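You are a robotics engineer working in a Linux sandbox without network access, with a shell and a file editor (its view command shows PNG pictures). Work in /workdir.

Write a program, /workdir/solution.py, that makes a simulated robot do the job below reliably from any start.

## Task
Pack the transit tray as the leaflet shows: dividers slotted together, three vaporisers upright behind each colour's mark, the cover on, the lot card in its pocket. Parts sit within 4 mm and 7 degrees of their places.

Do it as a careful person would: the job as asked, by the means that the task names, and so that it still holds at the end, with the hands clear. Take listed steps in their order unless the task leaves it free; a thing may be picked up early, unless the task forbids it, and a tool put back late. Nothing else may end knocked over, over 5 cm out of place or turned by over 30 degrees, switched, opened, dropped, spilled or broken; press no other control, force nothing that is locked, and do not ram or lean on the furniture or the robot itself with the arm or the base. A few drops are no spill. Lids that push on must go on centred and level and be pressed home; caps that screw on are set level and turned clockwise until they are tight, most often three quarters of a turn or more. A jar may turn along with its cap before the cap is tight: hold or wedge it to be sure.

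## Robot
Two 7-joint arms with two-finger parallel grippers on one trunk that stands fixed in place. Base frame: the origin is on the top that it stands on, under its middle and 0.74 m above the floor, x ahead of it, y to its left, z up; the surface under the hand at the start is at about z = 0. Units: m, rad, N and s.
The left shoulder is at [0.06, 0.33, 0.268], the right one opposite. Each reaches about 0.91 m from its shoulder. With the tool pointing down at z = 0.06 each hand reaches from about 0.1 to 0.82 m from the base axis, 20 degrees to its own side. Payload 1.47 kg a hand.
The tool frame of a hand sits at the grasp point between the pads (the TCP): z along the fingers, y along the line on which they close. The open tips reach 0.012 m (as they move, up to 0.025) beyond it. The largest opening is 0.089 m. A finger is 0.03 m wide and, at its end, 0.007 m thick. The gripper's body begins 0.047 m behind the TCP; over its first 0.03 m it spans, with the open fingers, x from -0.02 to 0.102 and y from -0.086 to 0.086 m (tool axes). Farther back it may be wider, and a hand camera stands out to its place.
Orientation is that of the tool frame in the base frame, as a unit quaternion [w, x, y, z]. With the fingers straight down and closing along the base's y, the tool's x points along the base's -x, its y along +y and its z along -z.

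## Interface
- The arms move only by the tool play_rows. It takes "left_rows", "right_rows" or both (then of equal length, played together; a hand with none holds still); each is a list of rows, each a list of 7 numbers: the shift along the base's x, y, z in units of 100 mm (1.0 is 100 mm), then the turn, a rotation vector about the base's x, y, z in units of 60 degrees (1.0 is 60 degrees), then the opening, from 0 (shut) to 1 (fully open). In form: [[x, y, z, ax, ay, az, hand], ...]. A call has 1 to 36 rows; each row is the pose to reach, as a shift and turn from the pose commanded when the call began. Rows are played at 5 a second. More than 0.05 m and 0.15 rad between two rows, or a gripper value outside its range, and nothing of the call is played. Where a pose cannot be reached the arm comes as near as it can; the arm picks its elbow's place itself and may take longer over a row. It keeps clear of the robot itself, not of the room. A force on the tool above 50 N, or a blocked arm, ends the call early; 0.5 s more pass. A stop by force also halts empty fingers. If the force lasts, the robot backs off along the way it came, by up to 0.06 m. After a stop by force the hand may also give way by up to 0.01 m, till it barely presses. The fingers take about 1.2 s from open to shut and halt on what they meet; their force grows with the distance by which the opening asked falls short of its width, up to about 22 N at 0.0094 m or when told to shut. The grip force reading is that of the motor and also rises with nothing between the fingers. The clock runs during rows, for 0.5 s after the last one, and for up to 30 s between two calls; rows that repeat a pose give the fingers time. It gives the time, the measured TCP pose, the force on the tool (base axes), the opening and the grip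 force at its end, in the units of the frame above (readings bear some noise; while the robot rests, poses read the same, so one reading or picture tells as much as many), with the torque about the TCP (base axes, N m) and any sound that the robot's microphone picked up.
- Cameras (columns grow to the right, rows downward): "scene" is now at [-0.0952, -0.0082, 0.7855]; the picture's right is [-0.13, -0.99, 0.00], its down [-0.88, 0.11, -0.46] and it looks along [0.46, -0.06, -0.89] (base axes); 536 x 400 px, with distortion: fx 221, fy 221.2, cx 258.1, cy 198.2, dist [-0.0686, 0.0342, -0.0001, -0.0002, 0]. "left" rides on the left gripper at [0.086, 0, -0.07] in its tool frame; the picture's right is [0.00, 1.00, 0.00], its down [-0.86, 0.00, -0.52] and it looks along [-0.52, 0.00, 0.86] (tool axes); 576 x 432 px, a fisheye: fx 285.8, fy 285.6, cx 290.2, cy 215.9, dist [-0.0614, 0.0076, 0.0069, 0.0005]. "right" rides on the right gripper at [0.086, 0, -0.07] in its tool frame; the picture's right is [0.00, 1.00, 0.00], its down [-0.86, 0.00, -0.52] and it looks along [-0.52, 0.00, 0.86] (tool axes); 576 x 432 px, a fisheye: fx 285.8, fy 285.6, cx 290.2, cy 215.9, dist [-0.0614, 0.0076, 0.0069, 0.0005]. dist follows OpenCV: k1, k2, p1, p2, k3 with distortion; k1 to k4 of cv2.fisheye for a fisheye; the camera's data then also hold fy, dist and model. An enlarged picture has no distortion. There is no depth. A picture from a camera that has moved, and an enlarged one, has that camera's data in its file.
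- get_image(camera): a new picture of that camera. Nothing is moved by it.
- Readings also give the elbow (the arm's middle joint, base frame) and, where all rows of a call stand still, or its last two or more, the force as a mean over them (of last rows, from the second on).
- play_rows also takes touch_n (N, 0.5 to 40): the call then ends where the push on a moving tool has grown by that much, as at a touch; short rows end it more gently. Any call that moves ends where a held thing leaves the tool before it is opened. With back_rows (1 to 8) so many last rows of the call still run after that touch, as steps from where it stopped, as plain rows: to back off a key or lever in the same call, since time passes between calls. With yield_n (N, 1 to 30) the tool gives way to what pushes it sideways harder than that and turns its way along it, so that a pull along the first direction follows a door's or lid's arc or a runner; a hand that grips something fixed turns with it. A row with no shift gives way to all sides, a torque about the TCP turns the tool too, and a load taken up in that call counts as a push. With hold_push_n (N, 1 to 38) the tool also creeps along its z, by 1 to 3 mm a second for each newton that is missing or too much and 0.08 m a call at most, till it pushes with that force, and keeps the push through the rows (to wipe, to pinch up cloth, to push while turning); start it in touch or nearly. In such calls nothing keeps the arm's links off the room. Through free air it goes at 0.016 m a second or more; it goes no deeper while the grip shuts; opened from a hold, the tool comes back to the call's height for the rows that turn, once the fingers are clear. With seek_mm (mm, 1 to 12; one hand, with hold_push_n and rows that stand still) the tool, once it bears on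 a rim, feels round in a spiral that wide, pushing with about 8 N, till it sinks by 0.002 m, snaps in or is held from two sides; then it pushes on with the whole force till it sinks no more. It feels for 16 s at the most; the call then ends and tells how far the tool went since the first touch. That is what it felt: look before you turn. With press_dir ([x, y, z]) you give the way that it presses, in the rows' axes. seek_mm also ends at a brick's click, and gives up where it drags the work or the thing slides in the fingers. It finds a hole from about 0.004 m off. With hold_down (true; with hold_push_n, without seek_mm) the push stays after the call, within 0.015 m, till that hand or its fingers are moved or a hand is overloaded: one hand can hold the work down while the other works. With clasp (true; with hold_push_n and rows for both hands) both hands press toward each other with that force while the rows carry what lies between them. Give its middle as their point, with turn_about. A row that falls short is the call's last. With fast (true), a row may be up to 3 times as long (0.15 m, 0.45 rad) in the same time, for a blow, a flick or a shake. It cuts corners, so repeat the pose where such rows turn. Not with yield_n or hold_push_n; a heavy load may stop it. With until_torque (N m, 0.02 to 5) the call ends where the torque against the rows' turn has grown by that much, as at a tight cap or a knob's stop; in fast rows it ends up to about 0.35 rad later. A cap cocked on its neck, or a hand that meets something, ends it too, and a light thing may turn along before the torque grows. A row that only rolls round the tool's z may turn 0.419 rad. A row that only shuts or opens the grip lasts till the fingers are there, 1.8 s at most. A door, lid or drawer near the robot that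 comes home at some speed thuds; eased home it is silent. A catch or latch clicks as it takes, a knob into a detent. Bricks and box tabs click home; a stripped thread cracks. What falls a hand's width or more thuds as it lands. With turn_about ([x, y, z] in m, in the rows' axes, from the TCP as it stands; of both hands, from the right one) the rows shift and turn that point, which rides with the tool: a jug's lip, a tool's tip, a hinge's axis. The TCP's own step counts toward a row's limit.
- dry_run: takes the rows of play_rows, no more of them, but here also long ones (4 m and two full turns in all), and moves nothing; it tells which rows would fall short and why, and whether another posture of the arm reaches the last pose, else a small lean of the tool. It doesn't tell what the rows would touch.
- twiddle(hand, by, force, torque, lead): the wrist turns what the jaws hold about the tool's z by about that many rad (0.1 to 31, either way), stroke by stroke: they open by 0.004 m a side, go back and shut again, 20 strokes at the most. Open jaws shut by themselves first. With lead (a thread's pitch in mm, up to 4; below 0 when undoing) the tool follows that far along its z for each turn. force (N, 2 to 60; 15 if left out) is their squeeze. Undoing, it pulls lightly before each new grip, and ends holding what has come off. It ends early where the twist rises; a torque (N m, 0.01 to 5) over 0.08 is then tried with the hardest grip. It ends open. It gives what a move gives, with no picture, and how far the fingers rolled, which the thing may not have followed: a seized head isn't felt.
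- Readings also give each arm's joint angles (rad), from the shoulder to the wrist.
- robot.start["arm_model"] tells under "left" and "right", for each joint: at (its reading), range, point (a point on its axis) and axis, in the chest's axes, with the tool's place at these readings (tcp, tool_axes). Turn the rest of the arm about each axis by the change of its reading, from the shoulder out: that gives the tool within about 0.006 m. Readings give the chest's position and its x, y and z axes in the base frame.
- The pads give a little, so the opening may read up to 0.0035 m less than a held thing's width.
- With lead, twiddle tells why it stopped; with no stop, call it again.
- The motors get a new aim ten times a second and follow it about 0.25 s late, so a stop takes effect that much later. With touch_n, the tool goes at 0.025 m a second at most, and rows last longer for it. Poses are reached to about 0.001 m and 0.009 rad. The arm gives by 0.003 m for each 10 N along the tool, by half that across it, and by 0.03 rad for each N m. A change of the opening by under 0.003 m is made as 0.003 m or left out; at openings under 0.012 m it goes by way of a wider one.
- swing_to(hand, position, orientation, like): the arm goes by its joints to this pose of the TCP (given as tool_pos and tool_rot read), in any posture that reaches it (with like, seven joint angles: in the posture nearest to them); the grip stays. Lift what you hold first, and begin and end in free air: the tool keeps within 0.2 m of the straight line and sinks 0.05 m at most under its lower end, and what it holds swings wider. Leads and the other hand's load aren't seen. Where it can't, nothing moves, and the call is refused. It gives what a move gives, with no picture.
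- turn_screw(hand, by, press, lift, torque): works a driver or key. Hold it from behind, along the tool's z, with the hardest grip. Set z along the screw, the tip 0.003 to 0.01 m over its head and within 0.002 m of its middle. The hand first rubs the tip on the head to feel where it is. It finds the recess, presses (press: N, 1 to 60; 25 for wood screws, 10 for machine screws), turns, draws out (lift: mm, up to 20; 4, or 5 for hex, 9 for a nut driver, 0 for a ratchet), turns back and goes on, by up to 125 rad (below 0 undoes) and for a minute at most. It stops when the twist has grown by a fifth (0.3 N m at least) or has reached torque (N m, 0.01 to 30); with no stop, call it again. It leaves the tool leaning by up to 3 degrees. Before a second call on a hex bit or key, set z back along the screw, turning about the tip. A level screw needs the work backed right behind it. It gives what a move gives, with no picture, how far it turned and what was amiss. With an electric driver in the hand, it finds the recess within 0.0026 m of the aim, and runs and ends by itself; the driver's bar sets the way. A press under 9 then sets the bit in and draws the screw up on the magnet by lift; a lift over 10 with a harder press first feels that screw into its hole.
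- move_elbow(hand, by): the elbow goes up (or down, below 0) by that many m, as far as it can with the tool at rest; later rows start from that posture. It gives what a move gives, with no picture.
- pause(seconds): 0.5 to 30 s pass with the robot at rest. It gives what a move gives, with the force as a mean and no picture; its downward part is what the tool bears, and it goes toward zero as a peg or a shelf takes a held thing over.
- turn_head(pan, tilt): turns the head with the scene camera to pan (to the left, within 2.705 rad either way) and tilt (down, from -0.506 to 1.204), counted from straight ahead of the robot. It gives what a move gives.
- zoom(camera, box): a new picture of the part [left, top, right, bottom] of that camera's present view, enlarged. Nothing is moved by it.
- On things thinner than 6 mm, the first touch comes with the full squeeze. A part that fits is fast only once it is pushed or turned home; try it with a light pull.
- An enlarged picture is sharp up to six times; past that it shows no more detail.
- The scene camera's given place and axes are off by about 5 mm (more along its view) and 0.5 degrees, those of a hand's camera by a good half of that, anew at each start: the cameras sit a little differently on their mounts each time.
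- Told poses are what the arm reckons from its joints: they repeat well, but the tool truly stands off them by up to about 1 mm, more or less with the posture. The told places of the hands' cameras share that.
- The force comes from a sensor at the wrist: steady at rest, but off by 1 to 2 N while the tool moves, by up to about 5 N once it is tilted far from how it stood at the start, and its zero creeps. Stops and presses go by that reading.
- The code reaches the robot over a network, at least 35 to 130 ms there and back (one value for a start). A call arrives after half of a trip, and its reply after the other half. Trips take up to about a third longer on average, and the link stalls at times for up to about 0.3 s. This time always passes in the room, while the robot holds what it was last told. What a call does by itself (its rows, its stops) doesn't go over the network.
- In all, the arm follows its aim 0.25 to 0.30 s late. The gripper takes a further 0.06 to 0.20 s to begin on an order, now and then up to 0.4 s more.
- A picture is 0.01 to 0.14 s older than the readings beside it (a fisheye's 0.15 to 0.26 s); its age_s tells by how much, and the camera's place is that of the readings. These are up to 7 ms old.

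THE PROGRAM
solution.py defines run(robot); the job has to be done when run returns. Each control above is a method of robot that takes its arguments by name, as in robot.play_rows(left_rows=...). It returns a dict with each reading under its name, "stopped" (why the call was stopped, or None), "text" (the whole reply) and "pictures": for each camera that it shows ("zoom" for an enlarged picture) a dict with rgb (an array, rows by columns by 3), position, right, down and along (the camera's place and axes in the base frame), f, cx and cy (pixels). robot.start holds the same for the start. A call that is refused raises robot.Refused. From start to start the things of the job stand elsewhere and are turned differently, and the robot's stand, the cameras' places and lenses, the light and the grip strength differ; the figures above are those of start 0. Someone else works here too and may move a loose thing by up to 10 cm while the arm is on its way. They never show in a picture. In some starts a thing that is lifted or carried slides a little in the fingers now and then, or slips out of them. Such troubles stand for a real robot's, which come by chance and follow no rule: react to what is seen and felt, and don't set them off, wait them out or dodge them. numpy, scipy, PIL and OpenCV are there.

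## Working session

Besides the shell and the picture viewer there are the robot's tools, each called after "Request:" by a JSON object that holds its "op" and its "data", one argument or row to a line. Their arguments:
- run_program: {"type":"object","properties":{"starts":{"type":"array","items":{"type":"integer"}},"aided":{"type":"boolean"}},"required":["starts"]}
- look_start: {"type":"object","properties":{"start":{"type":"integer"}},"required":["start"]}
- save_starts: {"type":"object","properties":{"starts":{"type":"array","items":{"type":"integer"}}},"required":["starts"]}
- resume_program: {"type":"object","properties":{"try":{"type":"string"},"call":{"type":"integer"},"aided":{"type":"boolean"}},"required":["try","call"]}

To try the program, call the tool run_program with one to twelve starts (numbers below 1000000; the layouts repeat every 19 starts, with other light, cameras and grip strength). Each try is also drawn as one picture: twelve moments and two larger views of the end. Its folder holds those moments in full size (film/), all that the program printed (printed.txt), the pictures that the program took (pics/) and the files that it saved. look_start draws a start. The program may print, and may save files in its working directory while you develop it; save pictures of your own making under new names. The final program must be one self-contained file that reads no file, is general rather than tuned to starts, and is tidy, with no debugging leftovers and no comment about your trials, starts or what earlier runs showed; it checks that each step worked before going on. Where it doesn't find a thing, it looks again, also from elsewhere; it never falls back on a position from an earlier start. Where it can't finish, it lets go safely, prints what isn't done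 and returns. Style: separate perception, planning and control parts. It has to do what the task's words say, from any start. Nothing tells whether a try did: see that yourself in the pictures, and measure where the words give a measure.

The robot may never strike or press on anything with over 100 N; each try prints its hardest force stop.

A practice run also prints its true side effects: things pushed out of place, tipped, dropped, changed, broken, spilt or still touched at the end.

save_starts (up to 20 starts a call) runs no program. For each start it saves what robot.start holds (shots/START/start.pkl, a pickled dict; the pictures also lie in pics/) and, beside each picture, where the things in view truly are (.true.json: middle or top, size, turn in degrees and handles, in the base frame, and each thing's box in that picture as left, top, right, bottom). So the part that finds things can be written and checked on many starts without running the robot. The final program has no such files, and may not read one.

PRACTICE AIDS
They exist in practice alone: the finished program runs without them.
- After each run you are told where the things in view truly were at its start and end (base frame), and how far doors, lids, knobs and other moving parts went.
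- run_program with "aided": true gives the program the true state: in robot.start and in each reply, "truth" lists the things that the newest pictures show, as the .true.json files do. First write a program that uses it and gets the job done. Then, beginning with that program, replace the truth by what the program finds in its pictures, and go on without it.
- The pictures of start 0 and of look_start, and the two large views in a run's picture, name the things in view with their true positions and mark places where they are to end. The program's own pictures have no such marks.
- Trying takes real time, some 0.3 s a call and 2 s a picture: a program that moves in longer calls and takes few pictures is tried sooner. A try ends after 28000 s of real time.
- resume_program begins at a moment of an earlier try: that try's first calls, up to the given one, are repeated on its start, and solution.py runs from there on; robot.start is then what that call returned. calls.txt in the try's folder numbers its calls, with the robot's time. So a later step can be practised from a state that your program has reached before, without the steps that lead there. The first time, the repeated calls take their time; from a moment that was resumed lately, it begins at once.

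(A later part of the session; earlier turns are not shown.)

```bash
cd /workdir && wc -l src/*.py && cat src/a_head.py src/b_shapes.py
```

```text
  111 src/a_head.py
  229 src/b_shapes.py
  400 src/c_see.py
  270 src/d_plan.py
  134 src/e_arm.py
  256 src/f_job.py
  101 src/z_dev.py
 1501 total
"""Packs the transit tray: dividers, vaporisers, cover and lot card.

Lengths are in millimetres and angles in radians; poses are 4 x 4 matrices in
the robot's base frame. The frame of a part sits in the middle of its
underside, with x along its long side and z up. The frame of the tray has x
towards the card pocket; its colour marks are on the -y wall.
"""
import itertools
from collections import namedtuple
from dataclasses import dataclass

import cv2
import numpy as np
from scipy.optimize import least_squares
from scipy.spatial.transform import Rotation


# =============================================================================
# Geometry
# =============================================================================

def shift(x=0.0, y=0.0, z=0.0):
    pose = np.eye(4)
    pose[:3, 3] = x, y, z
    return pose


def turn(x=0.0, y=0.0, z=0.0):
    """The pose that turns by a rotation vector."""
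    pose = np.eye(4)
    pose[:3, :3] = cv2.Rodrigues(np.array([x, y, z], float))[0]
    return pose


def nudge(twist):
    """The pose for a shift (three numbers) and a rotation vector (three more)."""
    return shift(*twist[:3]) @ turn(*twist[3:])


def on_table(x, y, yaw, z=0.0):
    return shift(x, y, z) @ turn(z=yaw)


def inverse(pose):
    return np.linalg.inv(pose)


def moved(pose, points):
    return np.asarray(points, float) @ pose[:3, :3].T + pose[:3, 3]


def heading(pose):
    return np.arctan2(pose[1, 0], pose[0, 0])


def wrap(angle):
    return (angle + np.pi) % (2 * np.pi) - np.pi


def rotation_between(start, end):
    """The rotation vector, in base axes, that turns one pose into another."""
    return Rotation.from_matrix(end[:3, :3] @ start[:3, :3].T).as_rotvec()


def distance(a, b):
    return np.linalg.norm(a[:3, 3] - b[:3, 3])


def ramp(value, low, high):
    return np.clip((value - low) / (high - low), 0.0, 1.0)


class Box(namedtuple("Box", "pose low high")):
    """A solid block between two corners in the frame of a pose."""

    def at(self, pose):
        return Box(pose @ self.pose, self.low, self.high)

    def lattice(self, count=2):
        axes = [np.linspace(a, b, count) for a, b in zip(self.low, self.high)]
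        return moved(self.pose, list(itertools.product(*axes)))

    def gap(self, points):
        """The distance of each point from the block, negative inside it."""
        local = moved(inverse(self.pose), points)
        beyond = np.maximum(self.low - local, local - self.high)
        return np.linalg.norm(np.maximum(beyond, 0), axis=1) + np.minimum(beyond.max(1), 0)

    def hides(self, points, eye):
        back = inverse(self.pose)
        local = moved(back, points)
        ray = moved(back, eye) - local
        ray[ray == 0] = 1e-9
        first, second = (self.low - local) / ray, (self.high - local) / ray
        enter, leave = np.minimum(first, second).max(1), np.maximum(first, second).min(1)
        return (enter < leave) & (leave > 0) & (enter < 1)


def block(x, y, z):
    """A Box from three ranges; a single number stands for a range about zero."""
    ranges = np.array([(-r, r) if np.isscalar(r) else r for r in (x, y, z)], float)
    return Box(np.eye(4), ranges[:, 0], ranges[:, 1])


def hidden(points, eye, boxes):
    out = np.zeros(len(points), bool)
    for box in boxes:
        out |= box.hides(points, eye)
    return out


# =============================================================================
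# The things of the job and the hand
# =============================================================================

PITCH_X, PITCH_Y = 42.6, 28.6           # of the tray's cells
FLOOR, LEDGE, RIM = 3.5, 23.4, 37.8     # heights of the tray
POCKET_X, POCKET_TOP = 103.5, 21.6
RACK_FLOOR, RACK_PITCH = 3.9, 24.0
COLOURS = ("pink", "orange", "white", "teal")

FINGERTIP = 24.7                        # beyond the TCP, at narrow openings
FULL_OPENING = 88.8
POINT_DOWN = turn(x=np.pi)              # tool z down, hand camera towards +x
CAMERA_MOUNT = shift(86.0, 0.0, -70.0) @ turn(y=-0.5439) @ turn(z=np.pi / 2)


class Shape:
    """The edges of a rigid thing as sample points, and the blocks that fill it."""

    def __init__(self):
        self.points, self.tangents, self.facing = (np.zeros((0, 3)) for _ in range(3))
        self.columns, self.solids = [], []

    def add(self, points, tangents, facing):
        self.points = np.vstack([self.points, points])
        self.tangents = np.vstack([self.tangents, np.broadcast_to(tangents, points.shape)])
        self.facing = np.vstack([self.facing, np.broadcast_to(facing, points.shape)])

    def line(self, start, end, step=4.0, facing=(0, 0, 0)):
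        """A straight edge; with facing, it shows only from that side."""
        start, span = np.array(start, float), np.subtract(end, start)
        count = max(1, round(np.linalg.norm(span) / step))
        self.add(start + np.outer((np.arange(count) + 0.5) / count, span),
                 span / np.linalg.norm(span), facing)

    def frame(self, x, y, z, corner, step=4.0):
        """The four straight sides of a level rectangle."""
        (x0, x1), (y0, y1) = x, y
        for side in (y0, y1):
            self.line((x0 + corner, side, z), (x1 - corner, side, z), step)
        for side in (x0, x1):
            self.line((side, y0 + corner, z), (side, y1 - corner, z), step / 2)

    def ring(self, a, b, radius, z, slope, step=1.5):
        """A level rounded rectangle under a face whose normal rises by slope."""
        points, normals = rounded_outline(a, b, radius, step)
        self.add(np.c_[points, np.full(len(points), z)],
                 np.c_[-normals[:, 1], normals[:, 0], np.zeros(len(points))],
                 np.c_[normals * np.cos(slope), np.full(len(points), np.sin(slope))])

    def column(self, a, b, radius, z0, z1, step=2.0):
        """An upright rounded prism, whose outline depends on where it is seen from."""
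        self.columns.append((rounded_outline(a, b, radius, 0.3)[0], np.arange(z0, z1, step)))

    def include(self, other, pose, every=1):
        spin = pose[:3, :3].T
        self.add(moved(pose, other.points[::every]), other.tangents[::every] @ spin,
                 other.facing[::every] @ spin)
        self.solids += [solid.at(pose) for solid in other.solids]

    def seen_from(self, eye):
        """The edge points that show from a place in the thing's frame, with tangents."""
        shows = ((eye - self.points) * self.facing).sum(1) >= 0
        points, tangents = [self.points[shows]], [self.tangents[shows]]
        for outline, heights in self.columns:
            ray = outline - eye[:2]
            bearing = np.arctan2(ray[:, 0] * eye[1] - ray[:, 1] * eye[0], -ray @ eye[:2])
            if np.ptp(bearing) < 2.0:
                for limb in outline[[bearing.argmin(), bearing.argmax()]]:
                    points.append(np.c_[np.tile(limb, (len(heights), 1)), heights])
                    tangents.append(np.tile([0.0, 0.0, 1.0], (len(heights), 1)))
        points, tangents = np.vstack(points), np.vstack(tangents)
        ray = eye - points
        ray /= np.linalg.norm(ray, axis=1, keepdims=True)
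        shows = ~hidden(points + 0.3 * ray, eye, self.solids) & (abs((ray * tangents).sum(1)) < 0.97)
        return points[shows], tangents[shows]


def rounded_outline(a, b, radius, step):
    """Points round a rounded rectangle and their outward normals."""
    points, normals = [], []
    for quarter, (sx, sy) in enumerate([(1, 1), (-1, 1), (-1, -1), (1, -1)]):
        centre = np.array([sx * (a - radius), sy * (b - radius)])
        count = max(1, round(radius * np.pi / 2 / step))
        for angle in (quarter + (np.arange(count) + 0.5) / count) * np.pi / 2:
            normals.append(np.array([np.cos(angle), np.sin(angle)]))
            points.append(centre + radius * normals[-1])
        angle = (quarter + 1) * np.pi / 2
        normal = np.array([np.cos(angle), np.sin(angle)])
        length = 2 * ((a, b)[quarter % 2] - radius)
        count = round(length / step)
        for along in (np.arange(count) + 0.5) * length / max(count, 1):
            normals.append(normal)
            points.append(centre + radius * normal + along * np.array([-normal[1], normal[0]]))
    return np.array(points), np.array(normals)


def between_notches(half_length, notches, half_width):
    """The stretches of an edge that its notches leave."""
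    ends = [-half_length] + [n + s * half_width for n in notches for s in (-1, 1)] + [half_length]
    return list(zip(ends[::2], ends[1::2]))


def tray_shape():
    shape = Shape()
    x, y = 83.9, 41.6
    grooves_x, grooves_y = (-PITCH_X, 0.0, PITCH_X), (-PITCH_Y / 2, PITCH_Y / 2)
    for side in (-1, 1):
        for z in (RIM, FLOOR):
            for a, b in between_notches(x - 1.5, grooves_x, 5.0):
                shape.line((a, side * y, z), (b, side * y, z), 6.0)
            for a, b in between_notches(y - 1.5, grooves_y, 5.0):
                shape.line((side * x, a, z), (side * x, b, z), 3.0)
        for edge in (-1.7, 1.7):
            for groove in grooves_x:
                shape.line((groove + edge, side * y, 8), (groove + edge, side * y, 34), 6.0)
            for groove in grooves_y:
                shape.line((side * x, groove + edge, 8), (side * x, groove + edge, 34), 6.0)
        for out, z, outside in ((7.0, RIM, 1), (8.1, RIM - 1.1, -1)):      # the rim's chamfer
            shape.line((-x, side * (y + out), z), (x, side * (y + out), z), 6.0, (0, side * outside, 0))
            shape.line((side * (x + out), -y, z), (side * (x + out), y, z), 3.0, (side * outside, 0, 0))
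    for z in (0.0, LEDGE):
        shape.frame((-96.5, 96.5), (-54.2, 54.2), z, 6.0)
    for side in (-1, 1):
        shape.line((98, side * 36.2, POCKET_TOP), (108, side * 36.2, POCKET_TOP), 2.0)
    shape.line((110.8, -33, POCKET_TOP), (110.8, 33, POCKET_TOP), 2.0)
    shape.line((110.5, -33, 0), (110.5, 33, 0), 2.0)
    for side in (-1, 1):
        shape.solids += [
            block(sorted((side * (x + 0.3), side * 91.0)), 48.7, (-5, RIM - 0.3)),
            block(91.0, sorted((side * (y + 0.3), side * 48.7)), (-5, RIM - 0.3)),
            block(sorted((side * (x + 0.3), side * 96.2)), 53.9, (-5, LEDGE - 0.3)),
            block(96.2, sorted((side * (y + 0.3), side * 53.9)), (-5, LEDGE - 0.3))]
    shape.solids += [block(90.0, 50.0, (-5, FLOOR - 0.3)),
                     block((96.0, 110.2), 35.8, (-5, POCKET_TOP - 0.3))]
    return shape


def plate_shape(length, thickness, height, slots=()):
    shape = Shape()
    x, y = length / 2, thickness / 2
    for side in (-1, 1):
        for a, b in between_notches(x - 1.0, slots, 4.0):
            shape.line((a, side * y, height), (b, side * y, height), 4.0)
        shape.line((side * x, -0.7, height), (side * x, 0.7, height), 0.14)
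        shape.line((side * x, -0.7, 0), (side * x, 0.7, 0), 0.2, facing=(side, 0, 0))
        for slot in slots:
            shape.line((slot + side * 3.2, -0.6, height), (slot + side * 3.2, 0.6, height), 0.3)
        shape.line((side * (x - 2), -y, 0), (side * 30, -y, 0), facing=(0, -1, 0))
        shape.line((side * (x - 2), y, 0), (side * 30, y, 0), facing=(0, 1, 0))
        for face in (-y, y):
            shape.line((side * x, face, 4), (side * x, face, height - 1), 3.0)
            for slot in slots:
                shape.line((slot + side * 1.7, face, 26), (slot + side * 1.7, face, height - 3),
                           2.5, facing=(0, face, 0))
    shape.solids = [block(x - 0.1, y - 0.1, (0.1, height - 0.1))]
    return shape


def vaporiser_shape():
    shape = Shape()
    up = np.pi / 2
    shape.ring(4.05, 1.45, 1.44, 109.3, up, 0.6)        # the slot in the mouthpiece
    shape.ring(10.0, 4.0, 3.5, 109.3, up)
    shape.ring(11.3, 5.3, 5.0, 96.9, 0.0)
    shape.ring(18.6, 11.8, 9.0, 91.2, 0.8)
    for z in (71.7, 77.0):                              # the band
        shape.ring(19.0, 12.0, 9.0, z, 0.0)
    shape.ring(19.0, 12.0, 9.0, 0.8, 0.0)
    shape.column(19.0, 12.0, 9.0, 6.0, 90.0, 3.0)
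    shape.column(11.3, 5.3, 5.0, 99.0, 107.5, 1.5)
    shape.solids = [block(18.6, 5.0, (0.5, 90.5)), block(12.0, 11.6, (0.5, 90.5)),
                    block(16.1, 9.1, (0.5, 90.5)), block(9.5, 3.8, (90, 109.0))]
    return shape


def cover_shape():
    shape = Shape()
    shape.frame((-95.5, 95.5), (-53.2, 53.2), 95.7, 5.0)
    for side in (-1, 1):
        shape.line((-90, side * 53.2, 0), (90, side * 53.2, 0), facing=(0, side, 0))
        shape.line((side * 95.5, -48, 0), (side * 95.5, 48, 0), facing=(side, 0, 0))
    shape.ring(28.0, 8.0, 6.2, 119.2, np.pi / 2, 3.0)   # the handle
    shape.ring(28.0, 8.0, 6.2, 99.0, 0.0, 3.0)
    shape.column(28.0, 8.0, 6.2, 101.0, 117.0)
    shape.solids = [block(26.0, 6.0, (99.0, 119.0))]
    return shape


# half: half the size along x and y; grip_z: the height of the fingertips on
# the part; width: its thickness there.
Kind = namedtuple("Kind", "name shape half height grip_z width")
LONG = Kind("long divider", plate_shape(175.8, 2.6, 46.0, (-PITCH_X, 0.0, PITCH_X)),
            (87.9, 1.3), 46.0, 33.0, 2.6)
SHORT = Kind("short divider", plate_shape(91.2, 2.6, 46.0), (45.6, 1.3), 46.0, 35.0, 2.6)
CARD = Kind("lot card", plate_shape(60.0, 2.4, 52.0), (30.0, 1.2), 52.0, 45.0, 2.4)
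VAPORISER = Kind("vaporiser", vaporiser_shape(), (19.0, 12.0), 109.3, 99.0, 10.6)
COVER = Kind("cover", cover_shape(), (95.5, 53.2), 119.2, 103.0, 16.0)
TRAY = tray_shape()
RACK_ORDER = (LONG, LONG, SHORT, SHORT, SHORT, CARD)


def bulk(kind, margin=0.0):
    """Blocks that enclose a part."""
    x, y = kind.half[0] + margin, kind.half[1] + margin
    if kind is VAPORISER:
        return [block(x, y, (0, 94.0 + margin)), block(11.3 + margin, 5.3 + margin, (90, 109.3 + margin))]
    if kind is COVER:
        return [block(x, y, (0, 99.0 + margin)), block(28 + margin, 8 + margin, (90, 119.2 + margin))]
    return [block(x, y, (0, kind.height + margin))]


def hand_blocks(opening):
    """Blocks that enclose the fingers, their links and the palm, in the tool frame."""
    gap = opening / 2
    tip = FINGERTIP - max(0.0, opening - 45.0) * 0.29
    blocks = [block(24.0, 52.0, (-77, -46))]
    for side in (-1, 1):
        blocks += [block(16.5, sorted((side * gap, side * (gap + 7))), (tip - 43, tip + 0.7)),
                   block(11.0, sorted((side * gap, side * (gap + 13.5))), (tip - 43, tip - 7)),
                   block(11.0, sorted((side * (gap - 1), side * (gap + 20))), (-50, tip - 41)),
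                   block(11.0, sorted((side * gap, side * (gap + 50))), (-75, tip - 52))]
    return blocks


WRIST_BLOCKS = [block(40.0, 54.0, (-210, -77)), block((68, 112), 20.0, (-110, -62)),
                block((-59, -30), 22.0, (-123, -78))]
```

```bash
cd /workdir && cat src/c_see.py
```

```text
# =============================================================================
# Perception: pictures
# =============================================================================

class Lens:
    """The projection of a picture: a fisheye, or a pinhole for enlarged ones."""

    def __init__(self, picture):
        self.size = np.array(picture["rgb"].shape[1::-1])
        self.focal = np.array([picture["f"], picture.get("fy", picture["f"])])
        self.centre = np.array([picture["cx"], picture["cy"]])
        self.bend = picture["dist"] if picture.get("model") == "fisheye" else None

    def radius(self, angle):
        return angle * np.polyval([*self.bend[::-1], 1.0], angle * angle)

    def project(self, points):
        """The pixels of points given in the camera's frame."""
        if self.bend is None:
            scale = 1.0 / np.maximum(points[..., 2], 1e-3)
        else:
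            off_axis = np.maximum(np.hypot(points[..., 0], points[..., 1]), 1e-9)
            scale = self.radius(np.minimum(np.arctan2(off_axis, points[..., 2]), 1.4)) / off_axis
        return self.centre + self.focal * points[..., :2] * scale[..., None]

    def rays(self, pixels):
        plane = (pixels - self.centre) / self.focal
        if self.bend is None:
            return np.c_[plane, np.ones(len(plane))]
        radius = np.maximum(np.linalg.norm(plane, axis=1), 1e-9)
        angles = np.linspace(0.0, 1.4, 200)
        angle = np.interp(radius, self.radius(angles), angles)
        return np.c_[plane * (np.sin(angle) / radius)[:, None], np.cos(angle)]

    def covers(self, pixels, margin):
        inside = ((pixels > margin) & (pixels < self.size - 1 - margin)).all(-1)
        if self.bend is not None:
            inside &= np.linalg.norm(pixels - self.centre, axis=-1) < self.size[0] / 2 - 6 - margin
        return inside


def sample(image, pixels):
    """An image's values at an array of pixels with two leading axes."""
    return cv2.remap(image, pixels.astype(np.float32), None, cv2.INTER_LINEAR,
                     borderMode=cv2.BORDER_REPLICATE)


def bench_colour(rgb):
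    """The colour of the green bench top in a wide picture, as a white reference."""
    pixels = rgb[:280:3, 60:-60:3].reshape(-1, 3).astype(float) + 1
    red, green, blue = np.log(pixels).T
    bench = (abs(green - red - 0.42) < 0.24) & (abs(green - blue - 0.11) < 0.13) & (pixels[:, 1] > 45)
    return np.median(pixels[bench], axis=0) if bench.sum() > 500 else np.array([85.0, 125.0, 112.0])


class View:
    """A picture of a hand camera, with the pose of the tool that carries it."""

    def __init__(self, picture, tool, opening, mount, bench):
        self.rgb, self.lens = picture["rgb"], Lens(picture)
        self.tool, self.camera = tool, tool @ mount
        self.eye = self.camera[:3, 3]
        self.hand = [b.at(tool) for b in hand_blocks(opening)]
        self.bench = bench
        self.smooth = cv2.GaussianBlur(16 * np.sqrt(self.rgb.astype(np.float32)), (0, 0), 0.8)
        self.cache = {}

    def project(self, points):
        return self.lens.project(moved(inverse(self.camera), points))

    def colour(self, name):
        """For each pixel, how well it matches a named colour (0 to 1)."""
        if not self.cache:
            soft = cv2.GaussianBlur(self.rgb.astype(np.float32), (0, 0), 0.7)
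            self.cache.update(colour_classes(soft, self.bench))
        return self.cache[name]

    def clear(self):
        """For each pixel, 1 where it shows the room and 0 where it shows the hand."""
        width, height = self.lens.size
        pixels = np.stack(np.meshgrid(np.arange(1.5, width, 4), np.arange(1.5, height, 4)), -1)
        flat = pixels.reshape(-1, 2)
        far = moved(self.camera, 500 * self.lens.rays(flat))
        free = self.lens.covers(flat, 1) & ~hidden(far, self.eye, self.hand)
        free = cv2.erode(free.reshape(pixels.shape[:2]).astype(np.float32), np.ones((3, 3)))
        return cv2.resize(free, (width, height))


def colour_classes(rgb, bench):
    tone = np.log((rgb + 8) / (bench + 8)).astype(np.float32)
    light, red, blue = tone[..., 1], tone[..., 0] - tone[..., 1], tone[..., 2] - tone[..., 1]
    grey = ramp(np.hypot(red - 0.34, blue - 0.12), 0.24, 0.12)
    return {"pink": ramp(red, 0.48, 0.7) * ramp(blue, 0.14, 0.27),
            "orange": ramp(red, 0.62, 0.8) * ramp(blue, -0.15, -0.35),
            "teal": ramp(red, -0.15, -0.45) * ramp(blue, 0.45, 0.3) * ramp(blue, -0.15, -0.02),
            "white": grey * ramp(light, -0.35, -0.02),
            "dark": grey * ramp(light, -0.35, -0.6),
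            "blue": ramp(blue, 0.33, 0.52) * ramp(red, 0.4, 0.25),
            "misty": ramp(np.hypot(red - 0.17, blue - 0.16), 0.15, 0.08),
            "brown": ramp(abs(red - 0.57), 0.3, 0.18) * ramp(blue, 0.05, -0.06),
            "yellow": ramp(abs(red - 0.38), 0.3, 0.18) * ramp(blue, -0.15, -0.35)}


# =============================================================================
# Perception: finding things roughly, by colour
# =============================================================================

CELL = 2.5


class Plan:
    """Maps from above of where several views agree on a colour at a height."""

    def __init__(self, views, centre=(320.0, -50.0), reach=(330.0, 680.0)):
        self.views = [(view, view.clear()) for view in views]
        self.x, self.y = (np.arange(c - r, c + r, CELL) for c, r in zip(centre, reach))
        self.lookups = {}

    def lookup(self, z):
        if z not in self.lookups:
            grid = np.stack(np.meshgrid(self.x, self.y, [z], indexing="ij"), -1)[:, :, 0]
            self.lookups[z] = []
            for view, clear in self.views:
                pixels = view.project(grid).astype(np.float32)
                steep = (view.eye[2] - z) / np.linalg.norm(view.eye - grid, axis=-1)
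                weight = (sample(clear, pixels) * steep ** 6).astype(np.float32)
                self.lookups[z].append((view, pixels, weight))
        return self.lookups[z]

    def layer(self, colour, heights):
        total = 0.0
        for z in heights:
            looks = self.lookup(z)
            seen = sum(sample(view.colour(colour), pixels) * weight for view, pixels, weight in looks)
            total = total + seen / (sum(weight for _, _, weight in looks) + 0.01)
        return total / len(heights)

    def match(self, stencils, yaws, count=1, apart=30.0):
        """The best places for stencils, as (score, pose).

        Each stencil is a layer, a weight and a test that tells which points of
        the thing's own frame it covers; the last item is its reach.
        """
        best = np.full((len(self.x), len(self.y)), -9.0, np.float32)
        best_yaw = np.zeros_like(best)
        for yaw in yaws:
            score = 0.0
            for layer, weight, covers, reach in stencils:
                steps = np.arange(-int(reach / CELL), int(reach / CELL) + 1) * CELL
                dx, dy = np.meshgrid(steps, steps, indexing="ij")
                kernel = covers(dx * np.cos(yaw) + dy * np.sin(yaw),
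                                dy * np.cos(yaw) - dx * np.sin(yaw)).astype(np.float32)
                score = score + cv2.filter2D(layer, -1, kernel * (weight / kernel.sum()),
                                             borderType=cv2.BORDER_CONSTANT)
            best_yaw[score > best] = yaw
            best = np.maximum(best, score)
        found = []
        for _ in range(count):
            i, j = np.unravel_index(best.argmax(), best.shape)
            found.append((float(best[i, j]), on_table(self.x[i], self.y[j], best_yaw[i, j])))
            best[np.hypot(*np.meshgrid(self.x - self.x[i], self.y - self.y[j], indexing="ij")) < apart] = -9
        return found


def slab(a, b, x0=0.0, y0=0.0):
    """A stencil's test for a rectangle with half sides a and b."""
    return lambda x, y: ramp(abs(x - x0), a + 1.5, a - 1.5) * ramp(abs(y - y0), b + 1.5, b - 1.5)


def border(a, b, width):
    """A stencil's test for a strip round such a rectangle."""
    return lambda x, y: slab(a + width, b + width)(x, y) - slab(a, b)(x, y)


def spot_tray(plan):
    dark = plan.layer("dark", (8.0, 20.0))
    outline = lambda x, y: border(83, 41, 12)(x, y) + slab(6, 35, 103)(x, y)
    around = lambda x, y: border(100, 58, 10)(x, y) * (1 - slab(10, 40, 105)(x, y))
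    return plan.match([(dark, 1.0, outline, 120), (dark, -0.8, around, 132)],
                      np.radians(np.arange(0, 360, 4)))[0]


def spot_rack(plan, first):
    """The rack, in the frame of its first slot, when it holds the parts from first on."""
    slots = list(enumerate(RACK_ORDER))[first:]
    middle = RACK_PITCH * (first + 5) / 2
    brown, yellow = plan.layer("brown", (36.0, 46.0)), plan.layer("yellow", (36.0, 46.0, 54.0))
    card = slab(30, 2.5, 0, 5 * RACK_PITCH - middle)
    stencils = [(yellow, 0.4 if first < 5 else 1.0, card, 75)]
    if first < 5:
        strips = [slab(kind.half[0], 2.5, 0, k * RACK_PITCH - middle) for k, kind in slots[:-1]]
        ends = [slab(6, 4, side * (kind.half[0] + 10), k * RACK_PITCH - middle)
                for k, kind in slots[:-1] for side in (-1, 1)]
        stencils += [(brown, 1.0, lambda x, y: sum(s(x, y) for s in strips), 110),
                     (brown, -0.6, lambda x, y: sum(s(x, y) for s in ends), 125)]
    else:
        stencils += [(yellow, -1.0, border(33, 8, 8), 48),
                     (plan.layer("dark", (8.0,)), 0.3, slab(22, 55, 0, -62), 122)]
    score, pose = plan.match(stencils, np.radians(np.arange(0, 360, 4)))[0]
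    return score, pose @ shift(y=-middle)


def spot_cover(plan, z=0.0):
    blue, misty = plan.layer("blue", (z + 100.0, z + 116.0)), plan.layer("misty", (z + 95.0,))
    return plan.match([(blue, 1.0, slab(27, 7), 32), (blue, -1.0, border(33, 13, 10), 50),
                       (misty, 0.3, border(80, 38, 12), 108), (misty, -0.2, border(100, 58, 10), 132)],
                      np.radians(np.arange(0, 180, 4)))[0]


def spot_vaporisers(plan, colour, count):
    body = plan.layer(colour, (62.0, 84.0, 93.0))
    top = plan.layer(colour, (104.0,))
    return plan.match([(body, 0.7, slab(17, 10), 24), (top, 0.3, slab(11, 5), 16),
                       (body, -0.7, border(22, 15, 7), 40)],
                      np.radians(np.arange(0, 180, 10)), count)


# =============================================================================
# Perception: placing things exactly, by their edges
# =============================================================================

Fit = namedtuple("Fit", "pose quality")


def edge_maps(view, blur):
    """How clearly each pixel lies on an edge, for eight directions of its normal."""
    dx, dy = (cv2.Sobel(view.smooth, -1, *order, scale=0.25) for order in ((1, 0), (0, 1)))
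    xx, xy, yy = (dx * dx).sum(2), (dx * dy).sum(2), (dy * dy).sum(2)
    maps = []
    for angle in np.arange(8) * np.pi / 8:
        c, s = np.cos(angle), np.sin(angle)
        across = c * c * xx + 2 * c * s * xy + s * s * yy
        strength = np.sqrt(np.maximum(across - 2 * (xx + yy - across), 0))
        maps.append(cv2.GaussianBlur(np.tanh(strength / 14), (0, 0), max(blur, 0.5)))
    return np.array(maps)


def visible_edges(view, shape, to_camera, clutter):
    """A shape's edge points that a view shows, with their pixels, normals and scale."""
    points, tangents = shape.seen_from(inverse(to_camera)[:3, 3])
    seen = moved(to_camera, points)
    pixels = view.lens.project(seen)
    keep = view.lens.covers(pixels, 4) & (seen[:, 2] > 20)
    keep &= ~hidden(moved(view.camera, seen), view.eye, clutter)
    points, tangents, pixels, seen = points[keep], tangents[keep], pixels[keep], seen[keep]
    along = view.lens.project(moved(to_camera, points + 0.1 * tangents)) - pixels
    along /= np.linalg.norm(along, axis=1, keepdims=True) + 1e-12
    scale = view.lens.focal[0] / np.linalg.norm(seen, axis=1)
    return points, pixels, np.c_[-along[:, 1], along[:, 0]], scale


def scan(view, shape, poses, offsets, clutter, step):
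    """The best of some poses, each tried at all offsets (base axes), by edge strength."""
    back = inverse(view.camera)
    offsets = np.asarray(offsets, float)
    best, maps = (-1.0, poses[0]), None
    for pose in poses:
        points, _, normals, scale = visible_edges(view, shape, back @ pose, view.hand + clutter)
        if len(points) < 10:
            continue
        if maps is None:
            maps = edge_maps(view, 0.45 * step * np.median(scale))
        some = slice(None, None, 1 + len(points) // 260)
        bins = np.rint(np.arctan2(normals[some, 1], normals[some, 0]) * 8 / np.pi).astype(int) % 8
        pixels = view.lens.project(moved(back @ pose, points[some]) + (offsets @ back[:3, :3].T)[:, None])
        u, v = np.moveaxis(np.rint(np.clip(pixels, 0, view.lens.size - 1)).astype(int), -1, 0)
        scores = (maps[bins, v, u] * view.lens.covers(pixels, 1)).mean(1)
        if scores.max() > best[0]:
            best = scores.max(), shift(*offsets[scores.argmax()]) @ pose
    return best[1]


def nearest_edges(view, pixels, normals, reach):
    """Each pixel's offset along its normal to the clearest edge within reach, or NaN."""
    steps = np.arange(-np.ceil(reach) - 1, np.ceil(reach) + 1.1, 0.5)
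    line = pixels[:, None] + steps[None, :, None] * normals[:, None]
    along = np.c_[-normals[:, 1], normals[:, 0]][:, None]
    profile = sum(sample(view.smooth, line + k * along) for k in (-2, -1, 0, 1, 2)) / 5
    slope, steps = np.linalg.norm(profile[:, 3:] - profile[:, :-3], axis=2), steps[1:-2] + 0.25
    inner = slope[:, 1:-1]
    peak = (inner >= slope[:, :-2]) & (inner > slope[:, 2:]) & (inner > 1.6)
    merit = peak * np.sqrt(inner) * np.exp(-(steps[1:-1] / reach) ** 2)
    rows, at = np.arange(len(pixels)), merit.argmax(1) + 1
    before, top, after = (slope[rows, at + k] for k in (-1, 0, 1))
    offset = steps[at] + 0.25 * (before - after) / np.minimum(before - 2 * top + after, -1e-6)
    return np.where(merit.max(1) > 0, offset, np.nan), top


def settle(views, shape, to_camera, spread, clutter, start=0.0):
    """Adjusts parameters till a shape's edges lie on those of the pictures.

    to_camera(parameters, view) is the shape's pose in a view's camera frame
    and spread the size that each parameter is expected to have. Returns the
    parameters and, for each view, the share of edge points that agree.
    """
    spread = np.array(spread, float)
    values = start / spread
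    for reach in (2.0, 1.4, 1.0, 0.7, 0.6):
        matches = []
        for view in views:
            points, pixels, normals, scale = visible_edges(
                view, shape, to_camera(values * spread, view), view.hand + clutter)
            if len(points) < 10:
                return values * spread, [0.0] * len(views)
            offset, slope = nearest_edges(view, pixels, normals, max(1.8, reach * np.median(scale)))
            hit = np.isfinite(offset)
            matches.append((view, points[hit], (pixels + offset[:, None] * normals)[hit], normals[hit],
                            scale[hit], np.tanh(slope[hit] / 8), len(points)))

        def misses(trial):
            return [((view.lens.project(moved(to_camera(trial * spread, view), points)) - target)
                     * normals).sum(1) / scale for view, points, target, normals, scale, _, _ in matches]

        miss = np.concatenate(misses(values))
        slopes = np.column_stack([(np.concatenate(misses(values + 0.01 * unit)) - miss) / 0.01
                                  for unit in np.eye(len(values))])
        clarity = np.concatenate([match[5] for match in matches])
        change = np.zeros(len(values))
        for _ in range(6):
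            weight = clarity / (1 + ((miss + slopes @ change) / (0.35 * reach)) ** 2) / 0.8 ** 2
            change = -np.linalg.solve(slopes.T * weight @ slopes + np.eye(len(values)),
                                      slopes.T * weight @ miss + values)
        values += change
    return values * spread, [((abs(miss) < np.maximum(0.35, 0.7 / match[4])) * match[5]).sum() / match[6]
                             for miss, match in zip(misses(values), matches)]


def fit_standing(view, shape, guess, clutter=(), reach=10.0, swing=0.1, swing_step=0.025):
    """The pose of a thing that stands level, within reach and swing of a guess."""
    clutter, step = list(clutter), max(1.0, reach / 14)
    steps = np.arange(-int(reach / step), int(reach / step) + 1) * step
    yaws = np.arange(-int(swing / swing_step), int(swing / swing_step) + 1) * swing_step
    scanned = scan(view, shape, [guess @ turn(z=yaw) for yaw in yaws],
                   [(x, y, 0) for x in steps for y in steps], clutter, step)

    def refine(start):
        values, (quality,) = settle([view], shape, lambda p, v: inverse(v.camera) @ start @ on_table(*p),
                                    (5.0, 5.0, 0.1), clutter)
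        return Fit(start @ on_table(*values), quality)

    as_guessed, elsewhere = refine(guess), refine(scanned)
    return elsewhere if elsewhere.quality > as_guessed.quality + 0.02 else as_guessed


def fit_mount(views, poses, shape, clutter):
    """A camera's mount and a level thing's pose, from views at several turns of the hand.

    poses tells where the thing seems to stand in each view by itself.
    """
    spread = np.array([9, 9, 0.1, 2, 2, 2, 0.004, 0.004, 0.004])
    points = shape.points[::20]

    def to_camera(p, view):
        return inverse(view.tool @ CAMERA_MOUNT @ nudge(p[3:])) @ poses[0] @ on_table(*p[:3])

    def misses(p):
        return np.concatenate([p / spread] + [
            (view.lens.project(moved(to_camera(p, view), points)) - view.project(moved(pose, points))).ravel() / 6
            for view, pose in zip(views, poses)])

    start = least_squares(misses, np.zeros(9), x_scale=spread).x
    values, quality = settle(views, shape, to_camera, spread, clutter, start)
    return CAMERA_MOUNT @ nudge(values[3:]), Fit(poses[0] @ on_table(*values[:3]), min(quality))


def fit_held(view, shape, hold):
    """The pose, in the tool frame, of a part that may have slid between the fingers."""
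    pads = shift(z=FINGERTIP - 6.0)

    def refine(start, freedom):
        def to_camera(p, v):
            return inverse(v.camera) @ v.tool @ pads @ nudge(p) @ inverse(pads) @ start

        values, (quality,) = settle([view], shape, to_camera,
                                    (1.0, 1.0, 0.4 * freedom, 0.004, 0.004 * freedom, 0.006), [])
        return Fit(pads @ nudge(values) @ inverse(pads) @ start, quality)

    steps = np.arange(-8.0, 8.1)
    scanned = scan(view, shape, [view.tool @ pads @ turn(y=pitch) @ inverse(pads) @ hold
                                 for pitch in np.arange(-0.24, 0.25, 0.02)],
                   [view.tool[:3, :3] @ (x, 0, z + 4) for x in steps for z in steps], [], 1.0)
    as_taken, slid = refine(hold, 1.0), refine(inverse(view.tool) @ scanned, 5.0)
    return slid if slid.quality > as_taken.quality + 0.08 else as_taken


def colour_shares(view, points):
    """How much of each vaporiser colour a view shows at some points."""
    pixels = view.project(points)[None]
    return np.array([sample(view.colour(name), pixels).mean() for name in COLOURS])


def read_marks(view, tray):
    """The colours of the four marks from -x to +x, and the clearness of the worst."""
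    shares = [colour_shares(view, block((x - 11, x + 11), (-54.3, -54.3), (8.5, 15.5)).at(tray).lattice(5))
              for x in PITCH_X * (np.arange(4) - 1.5)]
    order = max(itertools.permutations(range(4)),
                key=lambda order: sum(shares[k][c] for k, c in enumerate(order)))
    return [COLOURS[c] for c in order], sorted(shares[k][c] for k, c in enumerate(order))[1]
```

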